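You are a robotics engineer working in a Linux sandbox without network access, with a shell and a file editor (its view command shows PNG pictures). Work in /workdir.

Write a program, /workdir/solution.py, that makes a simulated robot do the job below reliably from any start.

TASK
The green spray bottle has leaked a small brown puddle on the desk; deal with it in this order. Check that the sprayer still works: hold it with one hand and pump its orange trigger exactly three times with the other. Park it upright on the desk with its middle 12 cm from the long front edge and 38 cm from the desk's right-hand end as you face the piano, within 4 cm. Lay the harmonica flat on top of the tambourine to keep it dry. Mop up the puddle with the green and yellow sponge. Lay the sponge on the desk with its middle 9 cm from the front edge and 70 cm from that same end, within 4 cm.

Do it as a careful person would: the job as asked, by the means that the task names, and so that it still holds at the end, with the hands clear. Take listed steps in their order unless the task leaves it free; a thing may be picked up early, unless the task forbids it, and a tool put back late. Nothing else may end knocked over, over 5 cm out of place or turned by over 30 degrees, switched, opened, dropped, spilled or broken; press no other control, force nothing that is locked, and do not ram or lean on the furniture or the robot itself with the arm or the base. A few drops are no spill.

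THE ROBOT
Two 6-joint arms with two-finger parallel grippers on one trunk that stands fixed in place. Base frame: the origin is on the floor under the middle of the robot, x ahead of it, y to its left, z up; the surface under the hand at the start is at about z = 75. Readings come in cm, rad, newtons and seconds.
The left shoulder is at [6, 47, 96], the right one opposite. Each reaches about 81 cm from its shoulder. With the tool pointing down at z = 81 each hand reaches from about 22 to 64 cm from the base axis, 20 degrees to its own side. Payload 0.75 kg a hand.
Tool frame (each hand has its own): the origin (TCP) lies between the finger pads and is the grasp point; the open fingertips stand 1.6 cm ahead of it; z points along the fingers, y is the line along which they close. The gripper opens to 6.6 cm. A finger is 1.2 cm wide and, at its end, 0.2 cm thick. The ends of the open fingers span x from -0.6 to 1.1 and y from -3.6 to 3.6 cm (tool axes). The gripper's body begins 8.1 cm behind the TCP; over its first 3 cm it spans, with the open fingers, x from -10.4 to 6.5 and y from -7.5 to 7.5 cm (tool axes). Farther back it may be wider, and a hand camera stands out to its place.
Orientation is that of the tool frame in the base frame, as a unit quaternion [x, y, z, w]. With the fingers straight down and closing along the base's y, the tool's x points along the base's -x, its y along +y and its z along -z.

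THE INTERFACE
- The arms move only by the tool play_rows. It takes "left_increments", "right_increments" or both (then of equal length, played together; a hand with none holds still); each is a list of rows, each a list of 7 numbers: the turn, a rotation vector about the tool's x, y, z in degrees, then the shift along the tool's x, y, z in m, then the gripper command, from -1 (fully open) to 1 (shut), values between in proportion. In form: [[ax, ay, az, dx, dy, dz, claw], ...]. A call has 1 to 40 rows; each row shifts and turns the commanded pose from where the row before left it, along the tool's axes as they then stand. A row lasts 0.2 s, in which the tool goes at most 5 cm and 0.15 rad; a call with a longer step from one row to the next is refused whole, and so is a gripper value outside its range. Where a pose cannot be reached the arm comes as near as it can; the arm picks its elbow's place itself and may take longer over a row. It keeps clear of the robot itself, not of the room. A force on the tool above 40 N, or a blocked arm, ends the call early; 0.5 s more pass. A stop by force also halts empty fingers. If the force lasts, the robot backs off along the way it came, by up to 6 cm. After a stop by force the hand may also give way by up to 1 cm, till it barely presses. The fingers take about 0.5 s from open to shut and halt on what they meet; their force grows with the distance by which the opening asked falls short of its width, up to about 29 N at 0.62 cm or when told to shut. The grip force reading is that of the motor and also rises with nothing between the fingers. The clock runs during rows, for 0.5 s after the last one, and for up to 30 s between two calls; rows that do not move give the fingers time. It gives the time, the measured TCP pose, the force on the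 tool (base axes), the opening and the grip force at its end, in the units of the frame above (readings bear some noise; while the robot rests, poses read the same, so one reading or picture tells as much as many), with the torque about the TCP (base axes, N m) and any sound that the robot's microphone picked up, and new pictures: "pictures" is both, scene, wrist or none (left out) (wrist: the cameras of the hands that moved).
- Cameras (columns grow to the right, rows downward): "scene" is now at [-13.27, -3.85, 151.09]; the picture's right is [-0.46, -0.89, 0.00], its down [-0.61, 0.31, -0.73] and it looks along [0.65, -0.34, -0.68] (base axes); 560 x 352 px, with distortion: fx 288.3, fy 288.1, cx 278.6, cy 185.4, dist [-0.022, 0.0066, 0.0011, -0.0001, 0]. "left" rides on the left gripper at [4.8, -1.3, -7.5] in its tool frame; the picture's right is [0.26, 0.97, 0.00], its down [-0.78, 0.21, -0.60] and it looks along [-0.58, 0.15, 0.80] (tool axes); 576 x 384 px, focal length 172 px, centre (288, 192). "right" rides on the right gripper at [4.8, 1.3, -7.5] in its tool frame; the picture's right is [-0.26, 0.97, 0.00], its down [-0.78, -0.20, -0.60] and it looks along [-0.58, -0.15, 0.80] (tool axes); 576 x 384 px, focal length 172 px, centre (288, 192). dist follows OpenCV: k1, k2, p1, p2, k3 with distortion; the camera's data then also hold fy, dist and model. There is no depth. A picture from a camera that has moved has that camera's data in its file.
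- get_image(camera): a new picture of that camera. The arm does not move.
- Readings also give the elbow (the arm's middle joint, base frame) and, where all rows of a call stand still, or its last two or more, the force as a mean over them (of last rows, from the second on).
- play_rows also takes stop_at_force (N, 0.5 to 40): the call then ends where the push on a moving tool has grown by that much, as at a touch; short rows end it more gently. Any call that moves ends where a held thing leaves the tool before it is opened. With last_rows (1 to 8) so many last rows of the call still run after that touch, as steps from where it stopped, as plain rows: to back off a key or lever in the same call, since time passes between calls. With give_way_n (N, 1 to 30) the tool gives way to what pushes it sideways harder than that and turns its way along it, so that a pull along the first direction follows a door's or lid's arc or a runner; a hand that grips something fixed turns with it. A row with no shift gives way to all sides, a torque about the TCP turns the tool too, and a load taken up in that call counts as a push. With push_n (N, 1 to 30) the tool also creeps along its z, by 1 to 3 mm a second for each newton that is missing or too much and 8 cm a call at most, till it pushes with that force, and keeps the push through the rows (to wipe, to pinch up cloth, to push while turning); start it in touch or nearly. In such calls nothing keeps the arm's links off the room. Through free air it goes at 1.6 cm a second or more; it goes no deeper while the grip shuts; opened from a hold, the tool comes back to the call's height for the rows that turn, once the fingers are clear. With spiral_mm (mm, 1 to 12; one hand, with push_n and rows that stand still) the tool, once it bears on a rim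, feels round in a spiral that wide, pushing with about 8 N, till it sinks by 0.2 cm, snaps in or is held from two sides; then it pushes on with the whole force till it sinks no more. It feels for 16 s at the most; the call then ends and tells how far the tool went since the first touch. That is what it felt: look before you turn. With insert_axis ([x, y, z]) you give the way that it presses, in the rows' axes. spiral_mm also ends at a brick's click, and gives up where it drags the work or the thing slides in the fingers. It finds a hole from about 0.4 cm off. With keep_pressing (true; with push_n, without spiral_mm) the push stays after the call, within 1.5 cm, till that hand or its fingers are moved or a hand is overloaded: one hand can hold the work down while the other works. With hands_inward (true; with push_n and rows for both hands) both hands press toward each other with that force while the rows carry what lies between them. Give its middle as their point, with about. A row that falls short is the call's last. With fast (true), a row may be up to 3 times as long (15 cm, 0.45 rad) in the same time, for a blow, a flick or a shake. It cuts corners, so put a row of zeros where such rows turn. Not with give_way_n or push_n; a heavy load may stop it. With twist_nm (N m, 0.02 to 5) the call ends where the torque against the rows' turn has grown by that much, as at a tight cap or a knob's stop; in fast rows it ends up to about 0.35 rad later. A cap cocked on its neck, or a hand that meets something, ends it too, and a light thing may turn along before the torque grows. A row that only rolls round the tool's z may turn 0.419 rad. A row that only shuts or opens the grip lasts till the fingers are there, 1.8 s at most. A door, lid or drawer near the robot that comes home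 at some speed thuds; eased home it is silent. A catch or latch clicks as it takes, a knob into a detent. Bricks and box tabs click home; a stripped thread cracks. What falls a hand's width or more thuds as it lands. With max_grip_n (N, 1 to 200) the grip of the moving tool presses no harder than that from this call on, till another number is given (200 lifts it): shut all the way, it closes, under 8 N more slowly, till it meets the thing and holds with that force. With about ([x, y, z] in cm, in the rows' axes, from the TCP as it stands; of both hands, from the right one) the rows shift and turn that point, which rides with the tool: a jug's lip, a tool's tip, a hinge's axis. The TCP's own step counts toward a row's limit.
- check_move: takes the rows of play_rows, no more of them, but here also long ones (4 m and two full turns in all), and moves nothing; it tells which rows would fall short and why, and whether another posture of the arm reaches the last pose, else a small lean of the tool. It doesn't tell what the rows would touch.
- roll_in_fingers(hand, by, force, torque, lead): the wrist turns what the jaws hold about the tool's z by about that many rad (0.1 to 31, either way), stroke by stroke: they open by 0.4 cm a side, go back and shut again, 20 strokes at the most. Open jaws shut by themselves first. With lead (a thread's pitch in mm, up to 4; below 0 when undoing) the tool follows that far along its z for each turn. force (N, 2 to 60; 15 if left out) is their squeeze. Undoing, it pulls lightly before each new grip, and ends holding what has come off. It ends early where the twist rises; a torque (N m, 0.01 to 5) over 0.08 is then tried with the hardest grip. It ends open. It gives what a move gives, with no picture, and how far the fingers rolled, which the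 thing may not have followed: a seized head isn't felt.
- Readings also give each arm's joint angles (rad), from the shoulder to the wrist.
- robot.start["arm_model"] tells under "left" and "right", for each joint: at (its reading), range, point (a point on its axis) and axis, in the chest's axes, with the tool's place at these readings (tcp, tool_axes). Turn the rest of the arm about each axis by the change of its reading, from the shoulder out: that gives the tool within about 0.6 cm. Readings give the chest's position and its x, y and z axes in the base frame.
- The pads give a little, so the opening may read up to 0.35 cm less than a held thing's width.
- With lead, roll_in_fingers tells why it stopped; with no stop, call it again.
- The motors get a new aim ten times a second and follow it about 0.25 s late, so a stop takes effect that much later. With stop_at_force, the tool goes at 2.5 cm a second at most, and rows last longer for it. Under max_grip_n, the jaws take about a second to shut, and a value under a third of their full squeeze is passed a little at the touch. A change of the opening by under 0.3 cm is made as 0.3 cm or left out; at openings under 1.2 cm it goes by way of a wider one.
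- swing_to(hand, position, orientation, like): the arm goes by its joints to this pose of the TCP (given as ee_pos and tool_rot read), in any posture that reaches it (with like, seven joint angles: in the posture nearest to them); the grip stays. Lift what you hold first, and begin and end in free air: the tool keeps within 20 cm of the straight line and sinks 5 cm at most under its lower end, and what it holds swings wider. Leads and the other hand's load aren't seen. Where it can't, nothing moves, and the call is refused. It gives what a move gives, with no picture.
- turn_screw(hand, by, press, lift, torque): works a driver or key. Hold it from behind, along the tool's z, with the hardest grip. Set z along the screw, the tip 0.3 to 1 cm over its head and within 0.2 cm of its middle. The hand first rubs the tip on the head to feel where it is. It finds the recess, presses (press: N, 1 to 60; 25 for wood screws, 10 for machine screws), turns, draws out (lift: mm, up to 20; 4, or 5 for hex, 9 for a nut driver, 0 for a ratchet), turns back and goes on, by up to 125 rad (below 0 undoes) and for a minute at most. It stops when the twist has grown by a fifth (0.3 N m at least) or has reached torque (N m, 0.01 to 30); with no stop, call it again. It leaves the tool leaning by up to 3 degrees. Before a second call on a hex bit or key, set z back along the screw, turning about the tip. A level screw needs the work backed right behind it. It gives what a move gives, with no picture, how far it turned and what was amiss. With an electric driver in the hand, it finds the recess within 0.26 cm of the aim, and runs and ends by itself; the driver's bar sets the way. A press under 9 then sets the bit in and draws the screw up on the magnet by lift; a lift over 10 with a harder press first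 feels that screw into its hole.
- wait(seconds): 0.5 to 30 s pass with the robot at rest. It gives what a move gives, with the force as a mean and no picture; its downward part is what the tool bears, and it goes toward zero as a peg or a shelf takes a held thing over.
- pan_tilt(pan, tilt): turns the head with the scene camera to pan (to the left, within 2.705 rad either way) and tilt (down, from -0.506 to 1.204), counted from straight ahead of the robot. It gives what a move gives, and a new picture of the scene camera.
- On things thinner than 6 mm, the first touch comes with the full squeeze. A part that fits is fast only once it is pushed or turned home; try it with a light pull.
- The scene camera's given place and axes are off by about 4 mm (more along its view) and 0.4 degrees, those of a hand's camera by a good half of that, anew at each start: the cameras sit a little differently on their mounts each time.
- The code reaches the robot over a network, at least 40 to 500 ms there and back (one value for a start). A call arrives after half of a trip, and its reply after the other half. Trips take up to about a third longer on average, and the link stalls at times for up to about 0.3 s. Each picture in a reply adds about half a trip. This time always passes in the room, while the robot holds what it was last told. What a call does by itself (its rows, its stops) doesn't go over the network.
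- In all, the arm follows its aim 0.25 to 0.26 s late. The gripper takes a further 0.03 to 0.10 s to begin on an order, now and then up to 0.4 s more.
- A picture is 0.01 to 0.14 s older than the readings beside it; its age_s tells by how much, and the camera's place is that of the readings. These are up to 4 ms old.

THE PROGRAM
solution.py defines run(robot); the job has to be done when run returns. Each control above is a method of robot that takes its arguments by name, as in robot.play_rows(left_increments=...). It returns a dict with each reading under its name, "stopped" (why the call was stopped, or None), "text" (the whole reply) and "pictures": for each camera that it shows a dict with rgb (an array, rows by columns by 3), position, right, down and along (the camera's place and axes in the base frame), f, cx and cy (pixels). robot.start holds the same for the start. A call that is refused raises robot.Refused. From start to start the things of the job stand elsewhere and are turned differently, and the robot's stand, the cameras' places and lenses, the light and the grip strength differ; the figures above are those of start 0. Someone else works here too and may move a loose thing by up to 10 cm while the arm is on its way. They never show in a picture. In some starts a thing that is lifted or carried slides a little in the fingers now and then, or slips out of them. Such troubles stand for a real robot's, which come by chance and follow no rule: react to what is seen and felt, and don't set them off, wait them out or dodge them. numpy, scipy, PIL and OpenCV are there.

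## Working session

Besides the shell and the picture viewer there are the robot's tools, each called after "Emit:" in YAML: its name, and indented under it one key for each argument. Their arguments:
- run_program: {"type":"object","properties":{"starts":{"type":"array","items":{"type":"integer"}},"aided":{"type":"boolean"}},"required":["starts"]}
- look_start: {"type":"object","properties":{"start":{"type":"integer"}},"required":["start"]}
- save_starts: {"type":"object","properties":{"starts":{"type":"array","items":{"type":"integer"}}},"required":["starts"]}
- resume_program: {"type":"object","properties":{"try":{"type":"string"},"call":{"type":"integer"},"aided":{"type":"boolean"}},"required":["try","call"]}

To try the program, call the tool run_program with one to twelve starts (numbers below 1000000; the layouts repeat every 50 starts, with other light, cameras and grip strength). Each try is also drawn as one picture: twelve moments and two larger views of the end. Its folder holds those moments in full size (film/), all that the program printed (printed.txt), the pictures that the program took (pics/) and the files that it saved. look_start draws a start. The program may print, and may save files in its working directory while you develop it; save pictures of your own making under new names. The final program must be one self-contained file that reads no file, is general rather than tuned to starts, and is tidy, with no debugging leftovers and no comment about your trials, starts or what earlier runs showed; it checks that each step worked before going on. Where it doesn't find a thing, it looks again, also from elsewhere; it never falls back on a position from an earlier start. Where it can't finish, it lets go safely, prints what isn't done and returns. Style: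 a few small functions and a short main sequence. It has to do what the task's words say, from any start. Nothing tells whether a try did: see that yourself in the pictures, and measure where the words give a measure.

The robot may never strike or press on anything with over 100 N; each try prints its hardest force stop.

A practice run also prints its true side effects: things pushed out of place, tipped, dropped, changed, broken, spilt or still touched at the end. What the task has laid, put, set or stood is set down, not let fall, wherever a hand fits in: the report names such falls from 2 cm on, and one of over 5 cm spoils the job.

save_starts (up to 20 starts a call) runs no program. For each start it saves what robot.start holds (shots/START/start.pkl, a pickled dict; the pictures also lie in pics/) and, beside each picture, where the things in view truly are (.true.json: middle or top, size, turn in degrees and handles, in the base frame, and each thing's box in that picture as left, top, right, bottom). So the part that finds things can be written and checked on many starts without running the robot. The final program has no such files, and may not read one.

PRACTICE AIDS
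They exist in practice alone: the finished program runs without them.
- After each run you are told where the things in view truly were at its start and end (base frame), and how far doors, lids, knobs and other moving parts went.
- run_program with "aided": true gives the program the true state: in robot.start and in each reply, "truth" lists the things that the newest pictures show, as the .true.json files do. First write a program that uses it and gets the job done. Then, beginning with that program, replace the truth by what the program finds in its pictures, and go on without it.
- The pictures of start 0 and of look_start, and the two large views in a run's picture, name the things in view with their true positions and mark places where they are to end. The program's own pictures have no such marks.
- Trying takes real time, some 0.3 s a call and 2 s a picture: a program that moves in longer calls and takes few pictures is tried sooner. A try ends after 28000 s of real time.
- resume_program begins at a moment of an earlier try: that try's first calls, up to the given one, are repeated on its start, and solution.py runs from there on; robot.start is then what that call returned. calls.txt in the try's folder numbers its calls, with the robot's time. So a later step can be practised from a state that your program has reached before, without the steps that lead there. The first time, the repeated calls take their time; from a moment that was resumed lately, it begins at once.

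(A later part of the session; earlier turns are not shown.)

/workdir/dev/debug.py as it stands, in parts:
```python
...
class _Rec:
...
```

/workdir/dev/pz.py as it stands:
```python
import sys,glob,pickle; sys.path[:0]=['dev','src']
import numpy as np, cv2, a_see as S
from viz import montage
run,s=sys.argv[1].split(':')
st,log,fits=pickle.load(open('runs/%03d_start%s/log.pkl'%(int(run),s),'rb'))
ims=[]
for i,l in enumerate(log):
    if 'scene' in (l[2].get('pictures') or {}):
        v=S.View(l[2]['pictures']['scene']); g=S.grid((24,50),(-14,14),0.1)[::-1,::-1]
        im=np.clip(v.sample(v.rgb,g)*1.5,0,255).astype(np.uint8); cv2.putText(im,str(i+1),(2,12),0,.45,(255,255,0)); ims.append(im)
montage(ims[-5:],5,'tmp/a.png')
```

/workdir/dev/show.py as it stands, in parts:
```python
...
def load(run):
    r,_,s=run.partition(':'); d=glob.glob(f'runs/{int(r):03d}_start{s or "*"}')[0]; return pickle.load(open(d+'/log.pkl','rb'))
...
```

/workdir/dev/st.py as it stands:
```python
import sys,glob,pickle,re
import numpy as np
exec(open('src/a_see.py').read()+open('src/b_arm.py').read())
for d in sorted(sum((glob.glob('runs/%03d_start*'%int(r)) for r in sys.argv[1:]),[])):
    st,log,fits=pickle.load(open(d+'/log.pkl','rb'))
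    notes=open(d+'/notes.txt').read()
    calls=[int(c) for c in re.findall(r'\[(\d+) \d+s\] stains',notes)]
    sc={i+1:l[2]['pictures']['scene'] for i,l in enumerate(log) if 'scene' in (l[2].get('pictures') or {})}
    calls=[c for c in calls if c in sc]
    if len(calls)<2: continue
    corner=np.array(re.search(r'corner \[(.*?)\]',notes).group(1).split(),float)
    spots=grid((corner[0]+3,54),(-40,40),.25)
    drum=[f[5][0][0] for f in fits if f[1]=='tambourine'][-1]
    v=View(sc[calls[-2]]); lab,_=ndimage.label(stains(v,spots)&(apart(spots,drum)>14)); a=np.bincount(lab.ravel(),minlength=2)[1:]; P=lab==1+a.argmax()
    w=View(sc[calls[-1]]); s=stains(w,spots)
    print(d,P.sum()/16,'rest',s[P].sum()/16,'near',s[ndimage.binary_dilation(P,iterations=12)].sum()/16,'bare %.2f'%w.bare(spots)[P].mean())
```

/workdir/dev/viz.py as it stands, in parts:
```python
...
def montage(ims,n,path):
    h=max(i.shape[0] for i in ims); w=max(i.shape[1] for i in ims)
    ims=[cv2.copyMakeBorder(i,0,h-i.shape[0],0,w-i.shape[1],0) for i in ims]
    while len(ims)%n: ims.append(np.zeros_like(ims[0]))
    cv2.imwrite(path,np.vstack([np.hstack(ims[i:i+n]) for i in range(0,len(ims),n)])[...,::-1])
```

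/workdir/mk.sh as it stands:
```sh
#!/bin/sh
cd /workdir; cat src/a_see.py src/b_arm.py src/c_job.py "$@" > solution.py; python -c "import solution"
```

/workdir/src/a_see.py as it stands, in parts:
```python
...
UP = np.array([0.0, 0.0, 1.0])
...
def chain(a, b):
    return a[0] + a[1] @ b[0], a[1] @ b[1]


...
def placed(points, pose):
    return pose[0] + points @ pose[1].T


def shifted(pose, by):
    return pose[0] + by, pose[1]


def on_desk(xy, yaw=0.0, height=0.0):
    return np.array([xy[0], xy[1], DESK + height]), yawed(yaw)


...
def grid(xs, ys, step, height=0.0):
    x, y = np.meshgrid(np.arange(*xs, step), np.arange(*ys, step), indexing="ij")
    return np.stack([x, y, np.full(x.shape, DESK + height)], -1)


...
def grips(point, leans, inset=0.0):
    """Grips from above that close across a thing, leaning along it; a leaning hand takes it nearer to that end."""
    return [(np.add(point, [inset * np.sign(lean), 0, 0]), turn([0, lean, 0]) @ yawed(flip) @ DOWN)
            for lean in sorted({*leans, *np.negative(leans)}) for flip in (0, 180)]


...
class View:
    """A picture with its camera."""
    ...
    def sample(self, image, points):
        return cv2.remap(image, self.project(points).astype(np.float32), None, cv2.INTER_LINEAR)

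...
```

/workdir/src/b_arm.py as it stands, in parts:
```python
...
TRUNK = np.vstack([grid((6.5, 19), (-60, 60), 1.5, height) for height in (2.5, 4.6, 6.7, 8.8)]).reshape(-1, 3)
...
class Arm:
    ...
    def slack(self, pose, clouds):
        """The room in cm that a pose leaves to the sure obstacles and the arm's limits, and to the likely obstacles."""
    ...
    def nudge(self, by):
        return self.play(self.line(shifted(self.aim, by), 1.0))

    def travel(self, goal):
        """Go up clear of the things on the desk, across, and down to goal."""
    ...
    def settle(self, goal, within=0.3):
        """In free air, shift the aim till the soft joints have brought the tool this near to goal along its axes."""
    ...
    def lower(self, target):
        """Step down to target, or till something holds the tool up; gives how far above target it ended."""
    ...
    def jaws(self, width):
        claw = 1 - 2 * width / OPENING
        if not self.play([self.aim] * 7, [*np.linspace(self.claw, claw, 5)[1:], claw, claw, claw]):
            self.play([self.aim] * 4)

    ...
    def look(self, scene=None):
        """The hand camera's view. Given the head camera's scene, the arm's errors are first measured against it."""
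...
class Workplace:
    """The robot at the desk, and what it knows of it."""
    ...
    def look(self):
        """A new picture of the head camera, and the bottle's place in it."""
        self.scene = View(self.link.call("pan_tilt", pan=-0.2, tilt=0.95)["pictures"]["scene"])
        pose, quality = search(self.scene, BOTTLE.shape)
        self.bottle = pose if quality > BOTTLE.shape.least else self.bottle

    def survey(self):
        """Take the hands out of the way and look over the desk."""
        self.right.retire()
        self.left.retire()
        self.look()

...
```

```bash
cd /workdir && python dev/show.py r26:28 9 11 13 && cat dev/show.py | head -40
```

```text
import sys,pickle,glob; sys.path[:0]=['dev','src']
import numpy as np, cv2
from viz import montage
import a_see as S
def load(run):
    r,_,s=run.partition(':'); d=glob.glob(f'runs/{int(r):03d}_start{s or "*"}')[0]; return pickle.load(open(d+'/log.pkl','rb'))
def shapes(): return {v.name:v for v in [getattr(v,'shape',None) if isinstance(v,S.Thing) else v for v in vars(S).values()] if isinstance(v,S.Shape)}
def draw(im,view,shape,pose,col=(255,0,255),z=1,o=(0,0)):
    for c,p in shape.parts:
        if c in('desk',): continue
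        h=cv2.convexHull((((view.project(pose[0]+p@pose[1].T)-o+.5)*z-.5)*16).astype(np.int32)); cv2.polylines(im,[h],True,col,1,cv2.LINE_AA,4)
if __name__=='__main__':
    ims=[]
    for a in sys.argv[1:]:
        if a[0]=='r': st,log,fits=load(a[1:])[:3]; continue
        k=int(a.rstrip('zn'))-1
        for cam,p in log[k][2]['pictures'].items():
            z,o=(1,np.zeros(2))
            fs=[f for f in fits if f[0]==k and 'n' not in a]
            if 'z' in a: z,o=(2,np.array([150,50.])) if cam!='scene' else (2.5,np.array([150,90.]))
            im=cv2.warpAffine(p['rgb'],np.column_stack([np.eye(2)*z,(-o+.5)*z-.5]),(560,360),flags=cv2.INTER_CUBIC)
            for f in fs:
                v=S.View(p,f[4]); v.origin,v.axes=f[2],f[3]; draw(im,v,shapes()[f[1]],f[5][0],z=z,o=o)
            cv2.putText(im,a,(3,14),0,0.5,(255,255,0)); ims.append(im)
    montage(ims,2 if len(ims)==4 else min(3,len(ims)),'tmp/a.png')
```

```bash
cd /workdir && python dev/show.py r26:28 9z 11 13 r26:25 135 149z 150 151 128z
```

```text
(no output)
```

View /workdir/tmp/a.png

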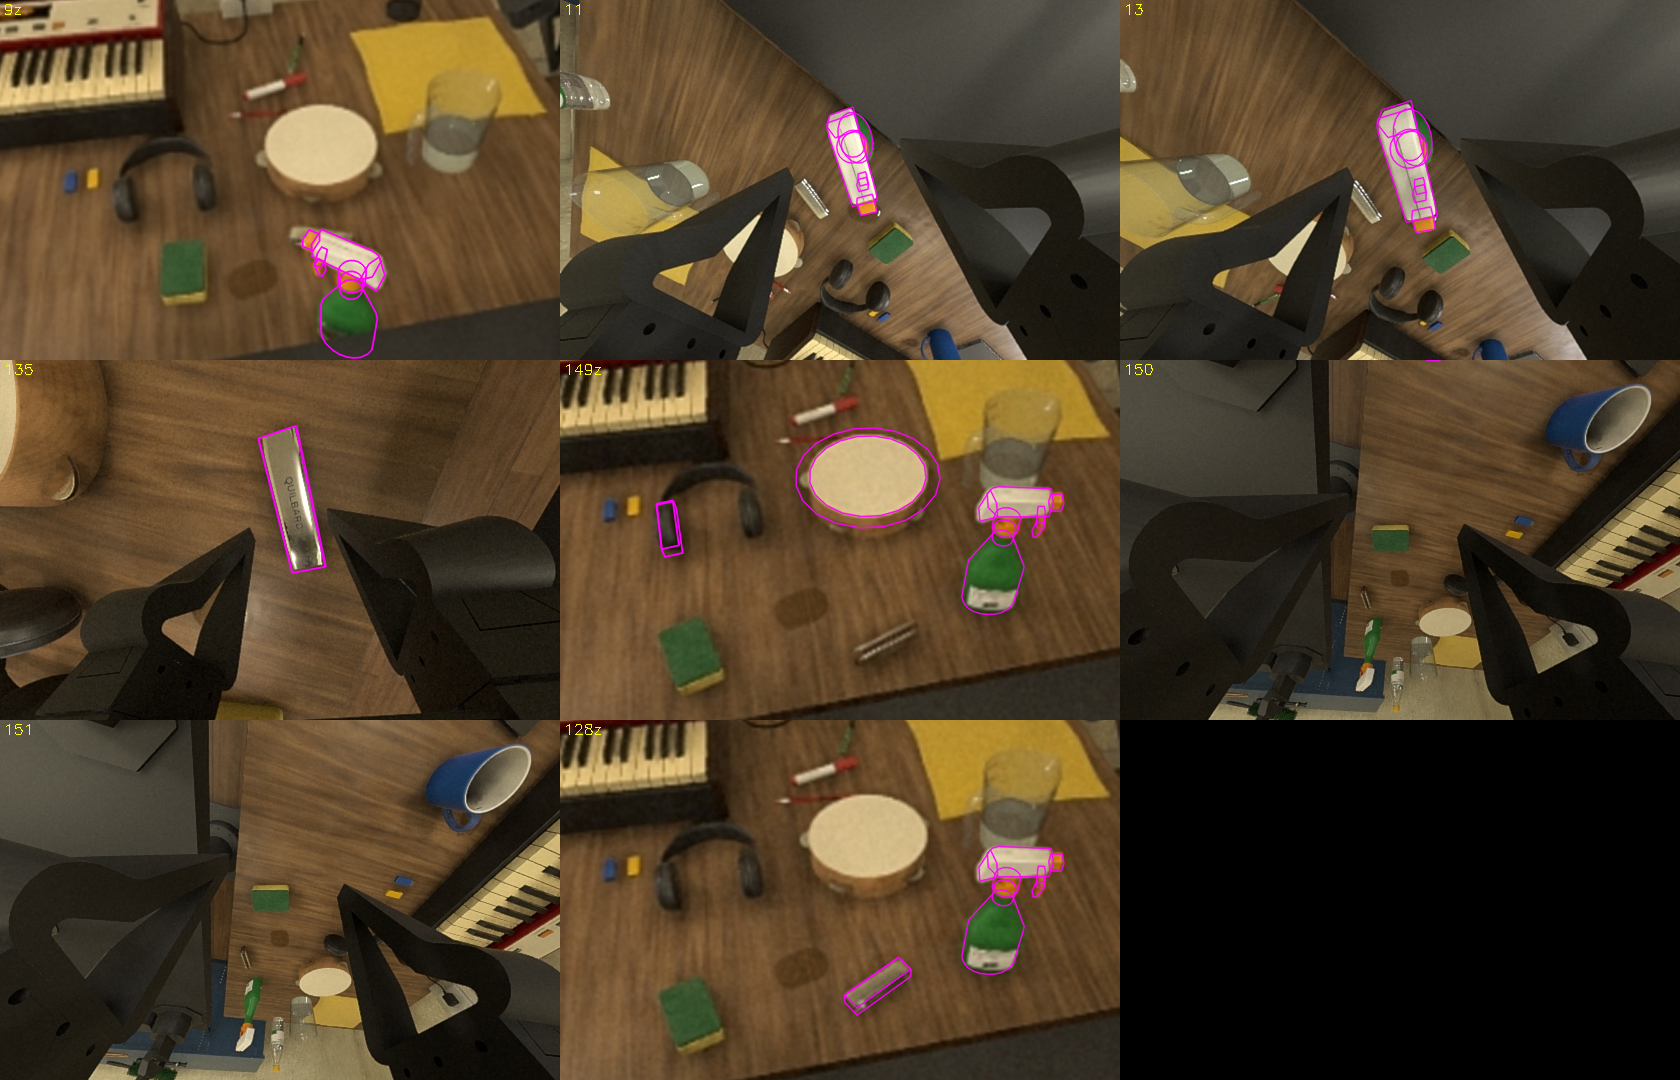

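```bash
cd /workdir && awk -F'[][ ]' '$2>=128 && $2<=182' runs/026_start23/notes.txt | cut -c1-150; python dev/show.py r26:23 172 ; python dev/st.py 25 26
```

```text
[134 301s]   lower l [32.88 -2.96 77.73] -> 0.13 lag [ 0.  -0.7  1.3] F [ 3. -6.  7.] w 0.81 21.60
[136 304s]   settle l [34.75 -3.05 77.46] miss [0.15 0.27 0.04] lag [-1.1 -1.3  1.5] F [-19.  17.  10.] w 0.81 22.20
[138 306s]   settle l [34.61 -1.29 77.39] miss [-0.3  -0.07  0.11] lag [-0.3 -1.5  1.4] F [ 12. -24.   8.] w 0.81 22.50
[142 310s]   settle l [32.58 -0.73 77.44] miss [ 0.32 -0.05  0.06] lag [1.  0.1 0.8] F [-3. 12.  6.] w 0.81 21.70
[143 311s]   settle l [31.7  -1.3  77.41] miss [-0.22 -0.06  0.09] lag [1.2 0.1 0.5] F [ 11. -10.   4.] w 0.81 21.70
[146 314s]   settle l [30.7  -2.96 77.64] miss [ 0.2   0.18 -0.14] lag [-0.3 -0.6  1. ] F [-2.  1.  7.] w 0.78 21.20
[147 315s]   settle l [31.64 -3.96 77.54] miss [-0.16 -0.23 -0.04] lag [-0.1 -0.4  1. ] F [-14.  21.   8.] w 0.81 21.60
[148 317s]   settle l [32.64 -4.79 77.52] miss [ 0.26  0.01 -0.02] lag [-0.4 -0.5  1. ] F [-16.  22.   8.] w 0.81 21.20
[150 319s]   settle l [34.24 -4.42 77.5 ] miss [ 0.07  0.23 -0.  ] lag [-0.7 -1.   1.1] F [  4. -12.   8.] w 0.78 21.30
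[153 322s]   settle l [35.86 -2.98 77.37] miss [ 0.04  0.2  -0.07] lag [-1.9 -2.4  1.6] F [ -1. -15.  10.] w 0.81 21.20
[157 326s]   settle l [35.08 -0.24 77.29] miss [-0.06 -0.41  0.01] lag [ 1.6 -0.4  1.8] F [ 6. -2.  8.] w 0.78 21.70
[158 328s]   settle l [33.35  0.32 77.2 ] miss [-0.45 -0.1   0.1 ] lag [ 2.1 -0.3  1.5] F [ 20. -17.   8.] w 0.81 21.90
[164 334s]   settle l [30.69 -0.96 77.2 ] miss [0.09 0.31 0.1 ] lag [-0.8 -1.3  1.6] F [-4. -5. 13.] w 0.78 20.80
[167 338s]   settle l [30.   -3.2  77.24] miss [-0.1   0.42  0.06] lag [ 1.4 -0.   1.4] F [ 3.  2. 10.] w 0.76 20.60
[172 343s]   settle l [30.4  -4.92 77.22] miss [0.38 0.02 0.08] lag [-0.6 -1.7  1.7] F [  8. -24.  10.] w 0.73 20.40
[174 346s] STOPPED stopped in row 1 (left hand): the force on the tool passed its limit at 40 N (the readings are from after the stop); the commanded 
[174 346s] TROUBLE the left arm was held back
[176 349s]   settle l [32.71 -5.77 81.57] miss [-0.01 -0.09  0.03] lag [ 0.1  0.4 -1.9] F [ 10. -15.  -7.] w 0.73 18.90
[177 353s]   settle l [26.09 15.22 81.83] miss [ 0.16 -0.06 -0.23] lag [-0.2  0.1 -0.5] F [ 10. -12.  -6.] w 0.70 18.60
runs/025_start0 39.875 rest 0.0 near 0.0 bare 1.00
runs/025_start17 11.125 rest 5.6875 near 8.75 bare 0.97
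runs/025_start18 40.0625 rest 0.0 near 0.0 bare 1.00
runs/025_start19 37.5625 rest 0.0 near 0.0 bare 1.00
runs/025_start20 55.25 rest 0.0 near 0.0 bare 1.00
runs/025_start21 40.4375 rest 0.0 near 0.0 bare 1.00
runs/025_start22 41.0 rest 0.0 near 0.0 bare 1.00
runs/025_start9 39.0 rest 0.0 near 0.0 bare 1.00
runs/026_start23 40.3125 rest 0.0 near 0.0 bare 1.00
runs/026_start24 39.1875 rest 0.0 near 0.0 bare 1.00
runs/026_start26 38.8125 rest 0.0 near 0.0 bare 1.00
runs/026_start27 39.875 rest 0.0 near 0.0 bare 1.00
runs/026_start29 39.625 rest 0.0 near 0.0 bare 1.00Traceback (most recent call last):
  File "/workdir/dev/show.py", line 25, in <module>
    montage(ims,2 if len(ims)==4 else min(3,len(ims)),'tmp/a.png')
    ~~~~~~~^^^^^^^^^^^^^^^^^^^^^^^^^^^^^^^^^^^^^^^^^^^^^^^^^^^^^^^
  File "/workdir/dev/viz.py", line 22, in montage
    h=max(i.shape[0] for i in ims); w=max(i.shape[1] for i in ims)
ValueError: max() iterable argument is empty
```

```bash
cd /workdir && grep -n "stains\|lower l\|plan left" runs/025_start17/notes.txt | cut -c1-170; python dev/pz.py 25:17; cp tmp/a.png tmp/b.png;  awk -F'[][ ]' '$2>=108 && $2<=134' runs/026_start23/notes.txt | cut -c1-150; grep "lower l\|plan left\|stains" runs/026_start23/notes.txt | cut -c1-160
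```

```text
87:[118 243s] stains 103.25
89:[118 243s] plan left slack 3.90 grip [ 3.48 -1.98  2.6 ] z [ 0. -0. -1.] camhigh -0.00 goal [34.1   5.74 75.  ] [-45.   0.   0.]
98:[128 264s]   lower l [34.55 26.88 77.64] -> 0.04 lag [ 0.3 -0.2  0.6] F [1. 0. 5.] w 6.57 0.00
103:[141 282s]   lower l [35.14  1.78 77.66] -> 0.06 lag [ 0.3 -0.2  0.7] F [ 3. -3.  7.] w 0.95 31.70
123:[187 329s] stains 50.25
124:[187 329s] plan left slack 2.76 grip [ 3.48 -1.98  2.6 ] z [ 0. -0. -1.] camhigh -0.00 goal [30.88 11.25 75.  ] [-30.   0.   0.]
127:[195 340s]   lower l [32.92  7.7  77.66] -> 0.06 lag [ 0.3 -0.2  0.8] F [ 2. -3.  6.] w 0.95 31.30
147:[234 381s] stains 48.06
148:[234 381s] plan left slack 2.50 grip [ 3.48 -1.98  2.6 ] z [ 0. -0. -1.] camhigh -0.00 goal [27.88 10.25 75.  ] [0. 0. 0.]
151:[243 394s]   lower l [31.46  8.12 77.37] -> 0.57 lag [ 0.4 -0.4  1.6] F [-0.  0. 17.] w 0.95 32.10
[110 271s] lens [ 0.26  0.2  -0.19] 0.88
[110 271s] reg [-0.02 -0.11  0.15] [-0.35 -0.73  0.32] 0.94
[110 271s] fit 110 sponge [28.8  17.65 75.  ] [-108.    0.    0.] q 0.92
[111 274s]   settle l [25.4  14.34 82.06] miss [-0.18  0.27  0.04] lag [ 0.1 -0.1  0.6] F [-3.  2.  6.] w 6.61 0.10
[112 274s] fit 112 sponge [28.87 17.69 75.  ] [-108.    0.    0.] q 0.94
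[113 276s]   settle l [25.41 14.31 81.03] miss [-0.11  0.33 -0.13] lag [ 0.2 -0.5  0.7] F [ 1. -4.  6.] w 6.61 0.00
[114 276s] fit 114 sponge [28.86 17.68 75.  ] [-108.    0.    0.] q 0.95
[115 277s]   settle l [25.17 14.78 80.66] miss [ 0.1  -0.12  0.24] lag [ 0.1 -0.3  0.4] F [ 4. -6.  3.] w 6.61 0.10
[120 282s]   lower l [25.34 14.62 77.55] -> -0.05 lag [ 0.4 -0.4  0.7] F [ 2. -3.  6.] w 6.61 0.00
[122 284s]   settle l [26.02 15.29 77.5 ] miss [ 0.23 -0.13  0.1 ] lag [-0.1 -0.1  0.2] F [-9.  8.  1.] w 6.61 0.00
[123 287s]   jaws l [26.13 15.27 77.64] -> None lag [ 0.  -0.1  0.3] F [-1.  2.  4.] w 0.84 21.90
[125 290s]   settle l [26.26 15.48 81.57] miss [-0.15 -0.18  0.03] lag [-0.2  0.  -0.9] F [ 6. -8. -8.] w 0.81 21.70
[127 295s]   settle l [32.81 -2.89 81.61] miss [ 0.09  0.11 -0.01] lag [0.  0.1 0.3] F [-12.  20.   3.] w 0.81 21.10
[134 301s]   lower l [32.88 -2.96 77.73] -> 0.13 lag [ 0.  -0.7  1.3] F [ 3. -6.  7.] w 0.81 21.60
[107 254s] stains 87.19
[107 254s] plan left slack 3.72 grip [ 3.2 -1.7  2.6] z [ 0.18 -0.18 -0.97] camhigh 0.26 goal [33.71  0.76 75.  ] [-75.   0.   0.]
[120 282s]   lower l [25.34 14.62 77.55] -> -0.05 lag [ 0.4 -0.4  0.7] F [ 2. -3.  6.] w 6.61 0.00
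[134 301s]   lower l [32.88 -2.96 77.73] -> 0.13 lag [ 0.  -0.7  1.3] F [ 3. -6.  7.] w 0.81 21.60
[186 362s]   lower l [26.29 14.98 77.1 ] -> 0.3 lag [ 0.5 -0.6  1.6] F [ 4. -2. 19.] w 0.76 20.00
[194 383s] plan left slack 3.76 grip [-3.74  2.24  2.6 ] z [ 0.18 -0.18 -0.97] camhigh 0.26 goal [33.71  0.76 75.  ] [-90.   0.   0.]
[204 406s]   lower l [33.61 21.68 77.56] -> -0.04 lag [-0.5  0.4 -0.3] F [-10.   8.   6.] w 6.61 0.00
[217 425s]   lower l [35.97  4.51 77.7 ] -> 0.1 lag [-0.2  0.6 -0.6] F [-11.  14.   5.] w 0.98 29.20
[282 495s]   lower l [32.99 21.02 77.1 ] -> 0.3 lag [ 0.3 -0.3  1.5] F [ 2.  1. 21.] w 0.98 30.00
[289 514s] plan left slack 3.80 grip [3.74 2.24 2.6 ] z [-0.18 -0.18 -0.97] camhigh 0.26 goal [33.71  0.76 75.  ] [45.  0.  0.]
[299 535s]   lower l [30.3  13.37 77.6 ] -> 0.0 lag [-0.3  0.6 -0.3] F [-8. 13.  5.] w 6.55 0.10
[318 564s]   lower l [34.77  5.02 77.63] -> 0.03 lag [-0.3  0.2 -0.2] F [-0. -2.  6.] w 0.98 27.60
[367 624s]   lower l [29.81 14.23 77.15] -> 0.35 lag [ 0.1 -0.5  1.5] F [-3.  5. 21.] w 0.98 28.20
[374 641s] plan left slack 3.73 grip [3.48 1.98 2.6 ] z [ 0.  0. -1.] camhigh -0.00 goal [33.71  0.76 75.  ] [180.   0.   0.]
[384 663s]   lower l [29.82 14.13 77.6 ] -> 0.0 lag [-0.4  0.2 -0.2] F [-2.  4.  6.] w 6.61 0.00
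[396 682s]   lower l [30.3  -1.47 77.61] -> 0.01 lag [-0.1  0.1 -0.4] F [ 3. -7.  5.] w 0.95 28.90
[474 769s]   lower l [29.61 15.   77.4 ] -> 0.6 lag [ 0.3 -0.5  2.1] F [-0.  0. 30.] w 0.90 30.80
[481 787s] plan left slack 3.44 grip [ 3.94 -2.44  2.6 ] z [-0.35  0.35 -0.87] camhigh 0.50 goal [33.71  0.76 75.  ] [105.   0.   0.]
[491 811s]   lower l [33.05 23.21 77.62] -> 0.02 lag [-0.4  0.3 -0.3] F [-8.  5.  6.] w 6.61 0.00
[504 829s]   lower l [35.01  5.16 77.72] -> 0.12 lag [-0.4  0.5 -0.6] F [-10.  10.   6.] w 0.98 28.20
[543 876s] stains 31.94
[543 876s] plan left slack 0.26 grip [ 3.94 -2.44  2.6 ] z [-0.35  0.35 -0.87] camhigh 0.50 goal [28.  5. 75.] [105.   0.   0.]
[554 894s]   lower l [29.48  9.28 77.17] -> 0.37 lag [ 0.1 -0.3  1.1] F [ 1.  7. 26.] w 1.01 29.70
```

View /workdir/tmp/b.png

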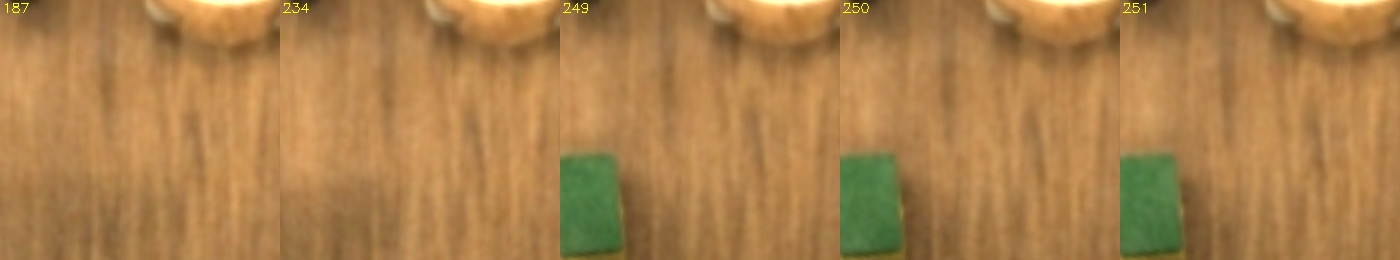

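```bash
cd /workdir && cat > dev/x.py <<'EOF'

def run(robot):
    start = pickle.load(open('/workdir/runs/026_start25/log.pkl', 'rb'))[0]
    now = robot.start
    class R:
        Refused = robot.Refused
        def __getattr__(s, n): return getattr(rec, n)
    rec = _Rec(robot); r = R(); r.start = {**start, **now, 'pictures': start['pictures']}
    place = Workplace(r); arm = place.right
    arm.adrift = place.left.adrift = True
    place.survey()
    pose = on_desk((29.5, -10.7), 109)
    clouds = [cKDTree(TRUNK)] * 2
    g = max(grips((0, 0, 2.8), (0,)), key=lambda g: arm.slack(chain(pose, g), clouds)[0])
    arm.travel(shifted(chain(pose, g), UP * 8)); arm.look(place.scene)
    arm.settle(shifted(chain(pose, g), UP * 4)); arm.look()
    side = pose[1][:, 1] * np.sign(pose[1][0, 1])
    arm.jaws(0.0)
    arm.settle(shifted(chain(pose, g), UP * 4 - side * 3))
    arm.lower(chain(pose, g)[0] + UP * 0.9 - side * 3); arm.look()
    for d in (-1.5, 0, 1.5):
        arm.settle(shifted(chain(pose, g), UP * 0.9 + side * d), 0.25); arm.look()
    arm.nudge(UP * 6); arm.look()
    place.survey()
    pickle.dump((start, _LOG, _FITS), open('log.pkl', 'wb')); open('notes.txt', 'w').write('\n'.join(_NOTES) + '\n')
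EOF
./mk.sh dev/debug.py dev/x.py
cat > dev/wh.py <<'EOF'
import sys,glob,pickle; sys.path[:0]=['dev','src']
import numpy as np, a_see as S
np.set_printoptions(precision=2,suppress=True,linewidth=200)
for d in sorted(sum((glob.glob('runs/%03d_start*'%int(r)) for r in sys.argv[1:]),[])):
    st,log,fits=pickle.load(open(d+'/log.pkl','rb'))
    fs=[f for f in fits if f[1]=='spray bottle' and 'scene' not in log[f[0]][2]['pictures'] and 'right' in log[f[0]][2]['pictures']][:3]
    f=fs[1]; p=log[f[0]][2]['pictures']['right']; v=S.View(p,f[4]); v.origin,v.axes=f[2],f[3]
    pts=S.placed(S.grid((-1,4),(-.7,.7),.2,22.5-75),f[5][0]); c=np.median(v.sample(v.rgb,pts).reshape(-1,3),0); raw=np.median(v.sample(p['rgb'],pts).reshape(-1,3),0)
    print(d[5:],raw,c.round(),'warm %.2f cool %.2f'%(np.log(c[0]/c[1]),np.log(c[2]/c[1])),'gain',f[4],'q',np.array([f[5][1] for f in fs]))
EOF
python dev/wh.py 22 23 25 26
```

```text
022_start1 [155. 143. 120.] [160. 148. 117.] warm 0.08 cool -0.24 gain [1.02 1.03 0.97] q [0.56 0.54 0.56]
022_start4 [187. 183. 154.] [203. 188. 150.] warm 0.08 cool -0.23 gain [1.08 1.02 0.97] q [0.59 0.62 0.6 ]
022_start5 [225. 205. 164.] [254. 235. 189.] warm 0.07 cool -0.22 gain [1.12 1.15 1.15] q [0.29 0.2  0.24]
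022_start6 [182. 168. 137.] [222. 203. 161.] warm 0.09 cool -0.23 gain [1.23 1.22 1.18] q [0.49 0.44 0.44]
022_start7 [169. 152. 121.] [245. 227. 184.] warm 0.07 cool -0.21 gain [1.45 1.5  1.52] q [0.73 0.66 0.62]
022_start8 [226. 215. 179.] [234. 215. 170.] warm 0.08 cool -0.24 gain [1.03 1.01 0.97] q [0.26 0.25 0.28]
023_start10 [185. 175. 143.] [194. 176. 140.] warm 0.10 cool -0.23 gain [1.05 1.   0.98] q [0.43 0.21 0.15]
023_start11 [230. 216. 176.] [229. 211. 167.] warm 0.09 cool -0.23 gain [0.99 0.97 0.94] q [0.52 0.57 0.53]
023_start12 [194. 174. 140.] [208. 188. 147.] warm 0.10 cool -0.25 gain [1.07 1.08 1.03] q [0.41 0.42 0.4 ]
023_start13 [211. 189. 153.] [193. 176. 137.] warm 0.09 cool -0.25 gain [0.91 0.93 0.9 ] q [0.36 0.33 0.3 ]
023_start14 [204. 196. 165.] [218. 203. 161.] warm 0.07 cool -0.23 gain [1.07 1.03 0.97] q [0.73 0.61 0.6 ]
023_start15 [192. 182. 150.] [207. 193. 154.] warm 0.07 cool -0.23 gain [1.07 1.05 1.02] q [0.45 0.38 0.38]
023_start16 [168. 161. 136.] [211. 192. 149.] warm 0.10 cool -0.25 gain [1.25 1.19 1.09] q [0.45 0.47 0.53]
023_start9 [218. 201. 165.] [211. 193. 153.] warm 0.09 cool -0.23 gain [0.97 0.96 0.92] q [0.28 0.24 0.21]
025_start0 [230. 211. 170.] [218. 197. 154.] warm 0.10 cool -0.25 gain [0.95 0.94 0.91] q [0.37 0.4  0.42]
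025_start17 [190. 181. 152.] [208. 191. 153.] warm 0.08 cool -0.22 gain [1.09 1.05 1.  ] q [0.51 0.58 0.53]
025_start18 [221. 186. 142.] [233. 215. 167.] warm 0.08 cool -0.25 gain [1.06 1.16 1.17] q [0.4  0.42 0.39]
025_start19 [195. 185. 152.] [217. 200. 164.] warm 0.08 cool -0.20 gain [1.11 1.07 1.07] q [0.77 0.71 0.67]
025_start20 [183. 171. 139.] [176. 165. 135.] warm 0.07 cool -0.20 gain [0.96 0.96 0.96] q [0.65 0.63 0.65]
025_start21 [203. 191. 158.] [229. 212. 173.] warm 0.08 cool -0.20 gain [1.13 1.11 1.09] q [0.69 0.68 0.71]
025_start22 [189. 178. 150.] [192. 177. 139.] warm 0.08 cool -0.24 gain [1.01 0.98 0.92] q [0.47 0.49 0.45]
025_start9 [217. 200. 164.] [209. 191. 152.] warm 0.09 cool -0.23 gain [0.97 0.96 0.92] q [0.29 0.24 0.21]
026_start23 [174. 164. 132.] [216. 198. 157.] warm 0.08 cool -0.23 gain [1.23 1.21 1.18] q [0.57 0.58 0.59]
026_start24 [188. 175. 141.] [215. 197. 154.] warm 0.08 cool -0.25 gain [1.14 1.12 1.09] q [0.42 0.39 0.4 ]
026_start25 [172. 160. 132.] [193. 178. 138.] warm 0.08 cool -0.26 gain [1.12 1.11 1.04] q [0.41 0.39 0.4 ]
026_start26 [185. 170. 138.] [212. 194. 152.] warm 0.09 cool -0.24 gain [1.14 1.13 1.09] q [0.49 0.52 0.47]
026_start27 [180. 167. 132.] [187. 172. 140.] warm 0.08 cool -0.21 gain [1.03 1.03 1.04] q [0.73 0.76 0.78]
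026_start28 [183. 175. 151.] [210. 191. 144.] warm 0.09 cool -0.28 gain [1.15 1.09 0.96] q [0.24 0.15 0.28]
026_start29 [188. 172. 136.] [205. 187. 146.] warm 0.09 cool -0.24 gain [1.08 1.09 1.07] q [0.53 0.57 0.58]
```

Emit:
resume_program:
  try: "026_start25"
  call: 149

```text
start 25: the program ran to its end; ended at 364 s after 29 calls; force stops 0; side effects: harmonica was let fall 4 cm into its place; picture: runs/027_start25/film.png
truly, at the start (base frame, cm): plant mister middle [29.1, -6.8, 86.2], turned 82.0 degrees; plant mister trigger middle [28.7, -9.9, 93.0], turned to -0.0 degrees (shut 0.0, open 20.0); desk front strip top [36.5, 50.0, 75.0], turned -90.0 degrees; harmonica middle [44.8, -12.0, 76.0], turned 67.0 degrees; tambourine middle [60.5, -14.0, 77.4], turned -90.0 degrees; sponge middle [33.1, 16.0, 76.6]; water jug middle [58.0, -37.0, 82.2], turned 110.0 degrees; lid middle [52.2, -60.8, 96.0], turned -90.0 degrees; wireless headphones middle [61.0, 12.0, 78.7], turned -90.0 degrees; water bottle middle [52.2, -60.8, 85.6], turned -90.0 degrees; yellow memory stick middle [65.5, 25.0, 75.4], turned -90.0 degrees; pencil middle [75.5, -8.5, 75.4], turned -97.0 degrees
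truly, at the end (base frame, cm): plant mister middle [34.4, -28.1, 86.2], turned 73.0 degrees; plant mister trigger middle [33.5, -31.0, 93.0], turned to -0.0 degrees (shut 0.0, open 20.0); desk front strip top [36.5, 50.0, 75.0], turned -90.0 degrees; harmonica middle [31.9, -9.8, 76.4], turned 107.0 degrees; tambourine middle [60.5, -14.0, 77.4], turned -90.0 degrees; sponge middle [33.1, 16.0, 76.6]; water jug middle [58.0, -37.0, 82.2], turned 110.0 degrees; water bottle middle [52.2, -60.8, 85.6], turned -90.0 degrees; mug middle [61.0, 47.0, 79.7], turned -60.0 degrees
truly, parts that move: plant mister trigger turns from 0 (shut) to 20 (open) degrees: -0 at the start, -0 to 20 on the way, -0 at the end; c seven piano key turns from 0 (shut) to 2 (open) degrees: -0 at the start, -0 to -0 on the way, -0 at the end; b six piano key turns from 0 (shut) to 2 (open) degrees: -0 at the start, -0 to -0 on the way, -0 at the end
```

```bash
cd /workdir && cat runs/027_start25/notes.txt | cut -c1-140; python - <<'EOF'
import pickle,sys; sys.path[:0]=['dev','src']
from viz import montage
import cv2,numpy as np
st,log,f=pickle.load(open('runs/027_start25/log.pkl','rb'))
ims=[l[2]['pictures']['right']['rgb'] for l in log if 'right' in (l[2].get('pictures') or {})]
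sc=[l[2]['pictures']['scene']['rgb'] for l in log if 'scene' in (l[2].get('pictures') or {})]
ims=[cv2.resize(i[40:300,130:450],None,fx=1.4,fy=1.4) for i in (ims[0],ims[1],ims[2],ims[4])]+[cv2.resize(s[170:222,250:314],(448,364),interpolation=cv2.INTER_CUBIC) for s in (sc[0],sc[-1])]
montage(ims,3,'tmp/a.png')
EOF
```

```text
[3 324s] fit 3 spray bottle [ 35.1  -27.64  75.  ] [-104.    0.    0.] q 0.50
[5 334s] reg [ 0.79 -0.78  0.34] [1.1  0.2  3.06] 0.83
[6 336s]   settle r [ 29.44 -10.89  81.52] miss [0.06 0.19 0.28] lag [-0.1 -0.5 -0.4] F [-4. -9.  4.] w 6.60 0.10
[7 336s] lens [ 0.46 -0.02 -0.31] 0.89
[8 339s]   jaws r [ 29.42 -10.74  81.43] -> None lag [-0.1 -0.3 -0.5] F [ -8. -12.   1.] w 0.00 25.60
[10 341s]   settle r [ 26.62 -11.78  81.7 ] miss [0.05 0.1  0.1 ] lag [-0.2 -0.5 -1.7] F [ 7. 14. -5.] w 0.00 25.90
[16 346s]   lower r [ 26.68 -11.65  78.69] -> -0.01 lag [ 0.1 -0.1 -0.1] F [2. 2. 5.] w 0.00 25.40
[19 349s]   settle r [ 28.12 -11.23  78.69] miss [-0.03  0.04  0.01] lag [-0.4 -0.3 -0.4] F [ -7. -11.   3.] w 0.00 26.20
[21 350s]   settle r [ 29.48 -10.7   78.67] miss [ 0.02 -0.    0.03] lag [-0.4 -0.3 -0.4] F [ -8. -12.   4.] w 0.00 25.60
[23 352s]   settle r [ 30.94 -10.21  78.64] miss [-0.02 -0.    0.06] lag [-0.4 -0.3 -0.4] F [ -9. -11.   4.] w 0.00 25.60
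[25 354s]   nudge r [ 30.8  -10.57  82.95] -> True lag [-0.5 -0.6 -2.1] F [-0. -1. -9.] w 0.00 25.80
[27 356s]   nudge r [ 30.99 -10.32  88.77] -> True lag [-0.3 -0.4 -2.3] F [-1.  1. -8.] w 0.00 25.90
[29 364s] fit 29 spray bottle [ 35.11 -27.65  75.  ] [-103.    0.    0.] q 0.49
```

View /workdir/tmp/a.png

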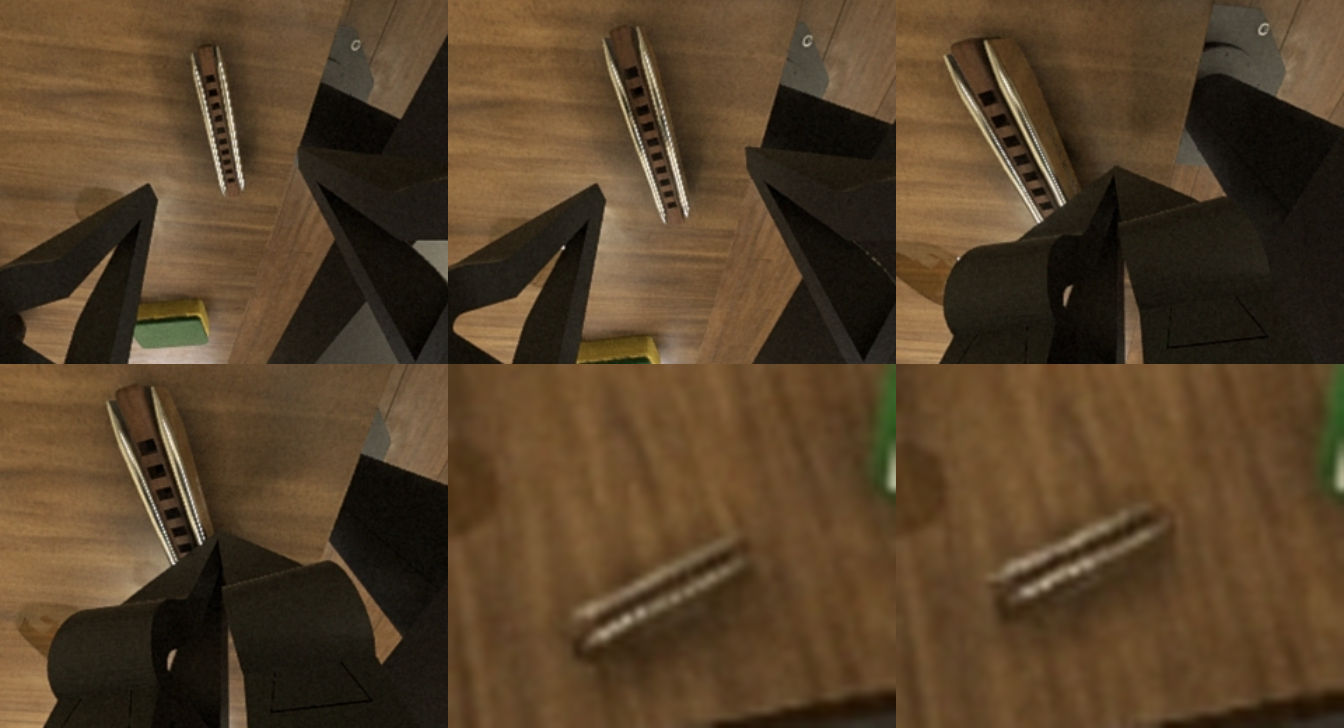

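```bash
cd /workdir && python - <<'EOF'
s=open('dev/x.py').read()
a=s.index("    arm.jaws(0.0)"); b=s.index("    arm.nudge(UP * 6)")
s=s[:a]+'''    low = shifted(chain(pose, g), -UP * 0.5)
    arm.lower(low[0]); arm.look()
    arm.settle(shifted(low, side * 2), 0.25); arm.look()
    arm.nudge(side * 3.2 + UP * 2.8); arm.look()
'''+s[b:]
open('dev/x.py','w').write(s)
EOF
./mk.sh dev/debug.py dev/x.py
cat > dev/wh2.py <<'EOF'
import sys,glob,pickle; sys.path[:0]=['dev','src']
import numpy as np, a_see as S
np.set_printoptions(precision=2,suppress=True,linewidth=200)
o=[];o2=[]
for d in sorted(sum((glob.glob('runs/%03d_start*'%int(r)) for r in sys.argv[1:]),[])):
    st,log,fits=pickle.load(open(d+'/log.pkl','rb'))
    for f in [f for f in fits if f[1]=='tambourine' and 'right' in log[f[0]][2]['pictures']][:1]:
        p=log[f[0]][2]['pictures']['right']; v=S.View(p,f[4]); v.origin,v.axes=f[2],f[3]
        c=v.sample(v.rgb,S.placed(S.grid((-6,6),(-6,6),.5,4.8-75),f[5][0])).reshape(-1,3); c=np.median(c[c[:,0]>120],0); o.append(np.log(c[[0,2]]/c[1]))
    f=[f for f in fits if f[1]=='tambourine'][0]; v=S.View(log[f[0]][2]['pictures']['scene'])
    c=np.median(v.sample(v.rgb,S.placed(S.grid((-6,6),(-6,6),.5,4.8-75),f[5][0])).reshape(-1,3),0)
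    f=[f for f in fits if f[1]=='spray bottle'][0]
    h=np.median(v.sample(v.rgb,S.placed(S.grid((-1,4),(-.7,.7),.2,22.5-75),f[5][0])).reshape(-1,3),0)
    o2.append(np.r_[np.log(c[[0,2]]/c[1]),np.log(h[[0,2]]/h[1])])
print('hand skin',np.percentile(o,[0,10,50,90,100],axis=0).T); print('scene skin, head',np.percentile(o2,[0,10,50,90,100],axis=0).T)
EOF
python dev/wh2.py 22 23 25 26; grep -B1 "TROUBLE the .* has moved" runs/02[1235]*/notes.txt | grep " fit " | cut -c1-130
```

```text
hand skin [[ 0.1   0.1   0.11  0.12  0.13]
 [-0.36 -0.36 -0.33 -0.31 -0.3 ]]
scene skin, head [[ 0.09  0.09  0.1   0.11  0.12]
 [-0.31 -0.31 -0.29 -0.28 -0.26]
 [ 0.04  0.06  0.07  0.08  0.09]
 [-0.24 -0.21 -0.19 -0.18 -0.17]]
runs/022_start7/notes.txt-[111 219s] fit 111 tambourine [ 58.63 -20.49  75.  ] [116.   0.   0.] q 0.37
runs/023_start10/notes.txt-[15 49s] fit 15 spray bottle [ 31.73 -17.87  75.  ] [113.   0.   0.] q 0.15
runs/023_start14/notes.txt-[105 224s] fit 105 tambourine [ 52.03 -13.4   75.  ] [20.  0.  0.] q 0.47
runs/023_start9/notes.txt-[125 296s] fit 125 harmonica [33.3  -3.83 75.  ] [117.   0.   0.] q 0.17
runs/025_start20/notes.txt-[80 193s] fit 80 harmonica [47.73  0.07 75.  ] [-93.   0.   0.] q 0.32
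runs/025_start22/notes.txt-[102 215s] fit 102 tambourine [ 54.1  -15.56  75.  ] [38.  0.  0.] q 0.40
```

Emit:
resume_program:
  try: "026_start25"
  call: 149

```text
start 25: the program ran to its end; ended at 359 s after 24 calls; force stops 0; side effects: harmonica was let fall 4 cm into its place; picture: runs/028_start25/film.png
truly, at the start (base frame, cm): plant mister middle [29.1, -6.8, 86.2], turned 82.0 degrees; plant mister trigger middle [28.7, -9.9, 93.0], turned to -0.0 degrees (shut 0.0, open 20.0); desk front strip top [36.5, 50.0, 75.0], turned -90.0 degrees; harmonica middle [44.8, -12.0, 76.0], turned 67.0 degrees; tambourine middle [60.5, -14.0, 77.4], turned -90.0 degrees; sponge middle [33.1, 16.0, 76.6]; water jug middle [58.0, -37.0, 82.2], turned 110.0 degrees; lid middle [52.2, -60.8, 96.0], turned -90.0 degrees; wireless headphones middle [61.0, 12.0, 78.7], turned -90.0 degrees; water bottle middle [52.2, -60.8, 85.6], turned -90.0 degrees; yellow memory stick middle [65.5, 25.0, 75.4], turned -90.0 degrees; pencil middle [75.5, -8.5, 75.4], turned -97.0 degrees
truly, at the end (base frame, cm): plant mister middle [34.4, -28.1, 86.2], turned 73.0 degrees; plant mister trigger middle [33.5, -31.0, 93.0], turned to -0.0 degrees (shut 0.0, open 20.0); desk front strip top [36.5, 50.0, 75.0], turned -90.0 degrees; harmonica middle [31.5, -10.0, 76.4], turned 107.0 degrees; tambourine middle [60.5, -14.0, 77.4], turned -90.0 degrees; sponge middle [33.1, 16.0, 76.6]; lid middle [52.2, -60.8, 96.0], turned -90.0 degrees; water jug middle [58.0, -37.0, 82.2], turned 110.0 degrees; water bottle middle [52.2, -60.8, 85.6], turned -90.0 degrees; mug middle [61.0, 47.0, 79.7], turned -60.0 degrees
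truly, parts that move: plant mister trigger turns from 0 (shut) to 20 (open) degrees: -0 at the start, -0 to -0 on the way, -0 at the end
```

```bash
cd /workdir && python dev/show.py r25:20 80 r23:10 13 15 r23:9 125 && cp tmp/a.png tmp/b.png; awk -F'[][ ]' '$2>=78 && $2<=90' runs/025_start20/notes.txt | grep "fit.*harm" | cut -c1-140; awk -F'[][ ]' '$2>=9 && $2<=24' runs/023_start10/notes.txt | grep "fit.*spray" | cut -c1-140
```

```text
[80 193s] fit 80 harmonica [47.73  0.07 75.  ] [-93.   0.   0.] q 0.32
[83 203s] fit 83 harmonica [41.02  5.08 75.  ] [78.  0.  0.] q 0.85
[86 224s] fit 86 harmonica [40.9   4.96 75.  ] [78.  0.  0.] q 0.88
[89 228s] fit 89 harmonica [40.85  4.85 75.  ] [78.  0.  0.] q 0.87
[9 31s] fit 9 spray bottle [ 31.5  -17.53  75.  ] [116.   0.   0.] q 0.63
[9 31s] fit 9 spray bottle [ 31.5  -17.53  75.  ] [116.   0.   0.] q 0.63
[11 45s] fit 11 spray bottle [ 31.72 -17.89  75.  ] [114.   0.   0.] q 0.43
[13 48s] fit 13 spray bottle [ 31.7  -17.86  75.  ] [113.   0.   0.] q 0.21
[15 49s] fit 15 spray bottle [ 31.73 -17.87  75.  ] [113.   0.   0.] q 0.15
[18 62s] fit 18 spray bottle [ 31.49 -17.49  75.  ] [116.   0.   0.] q 0.62
[18 62s] fit 18 spray bottle [ 31.49 -17.49  75.  ] [116.   0.   0.] q 0.62
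[21 76s] fit 21 spray bottle [ 31.56 -17.95  75.  ] [113.   0.   0.] q 0.36
[23 79s] fit 23 spray bottle [ 31.57 -17.9   75.  ] [113.   0.   0.] q 0.23
```

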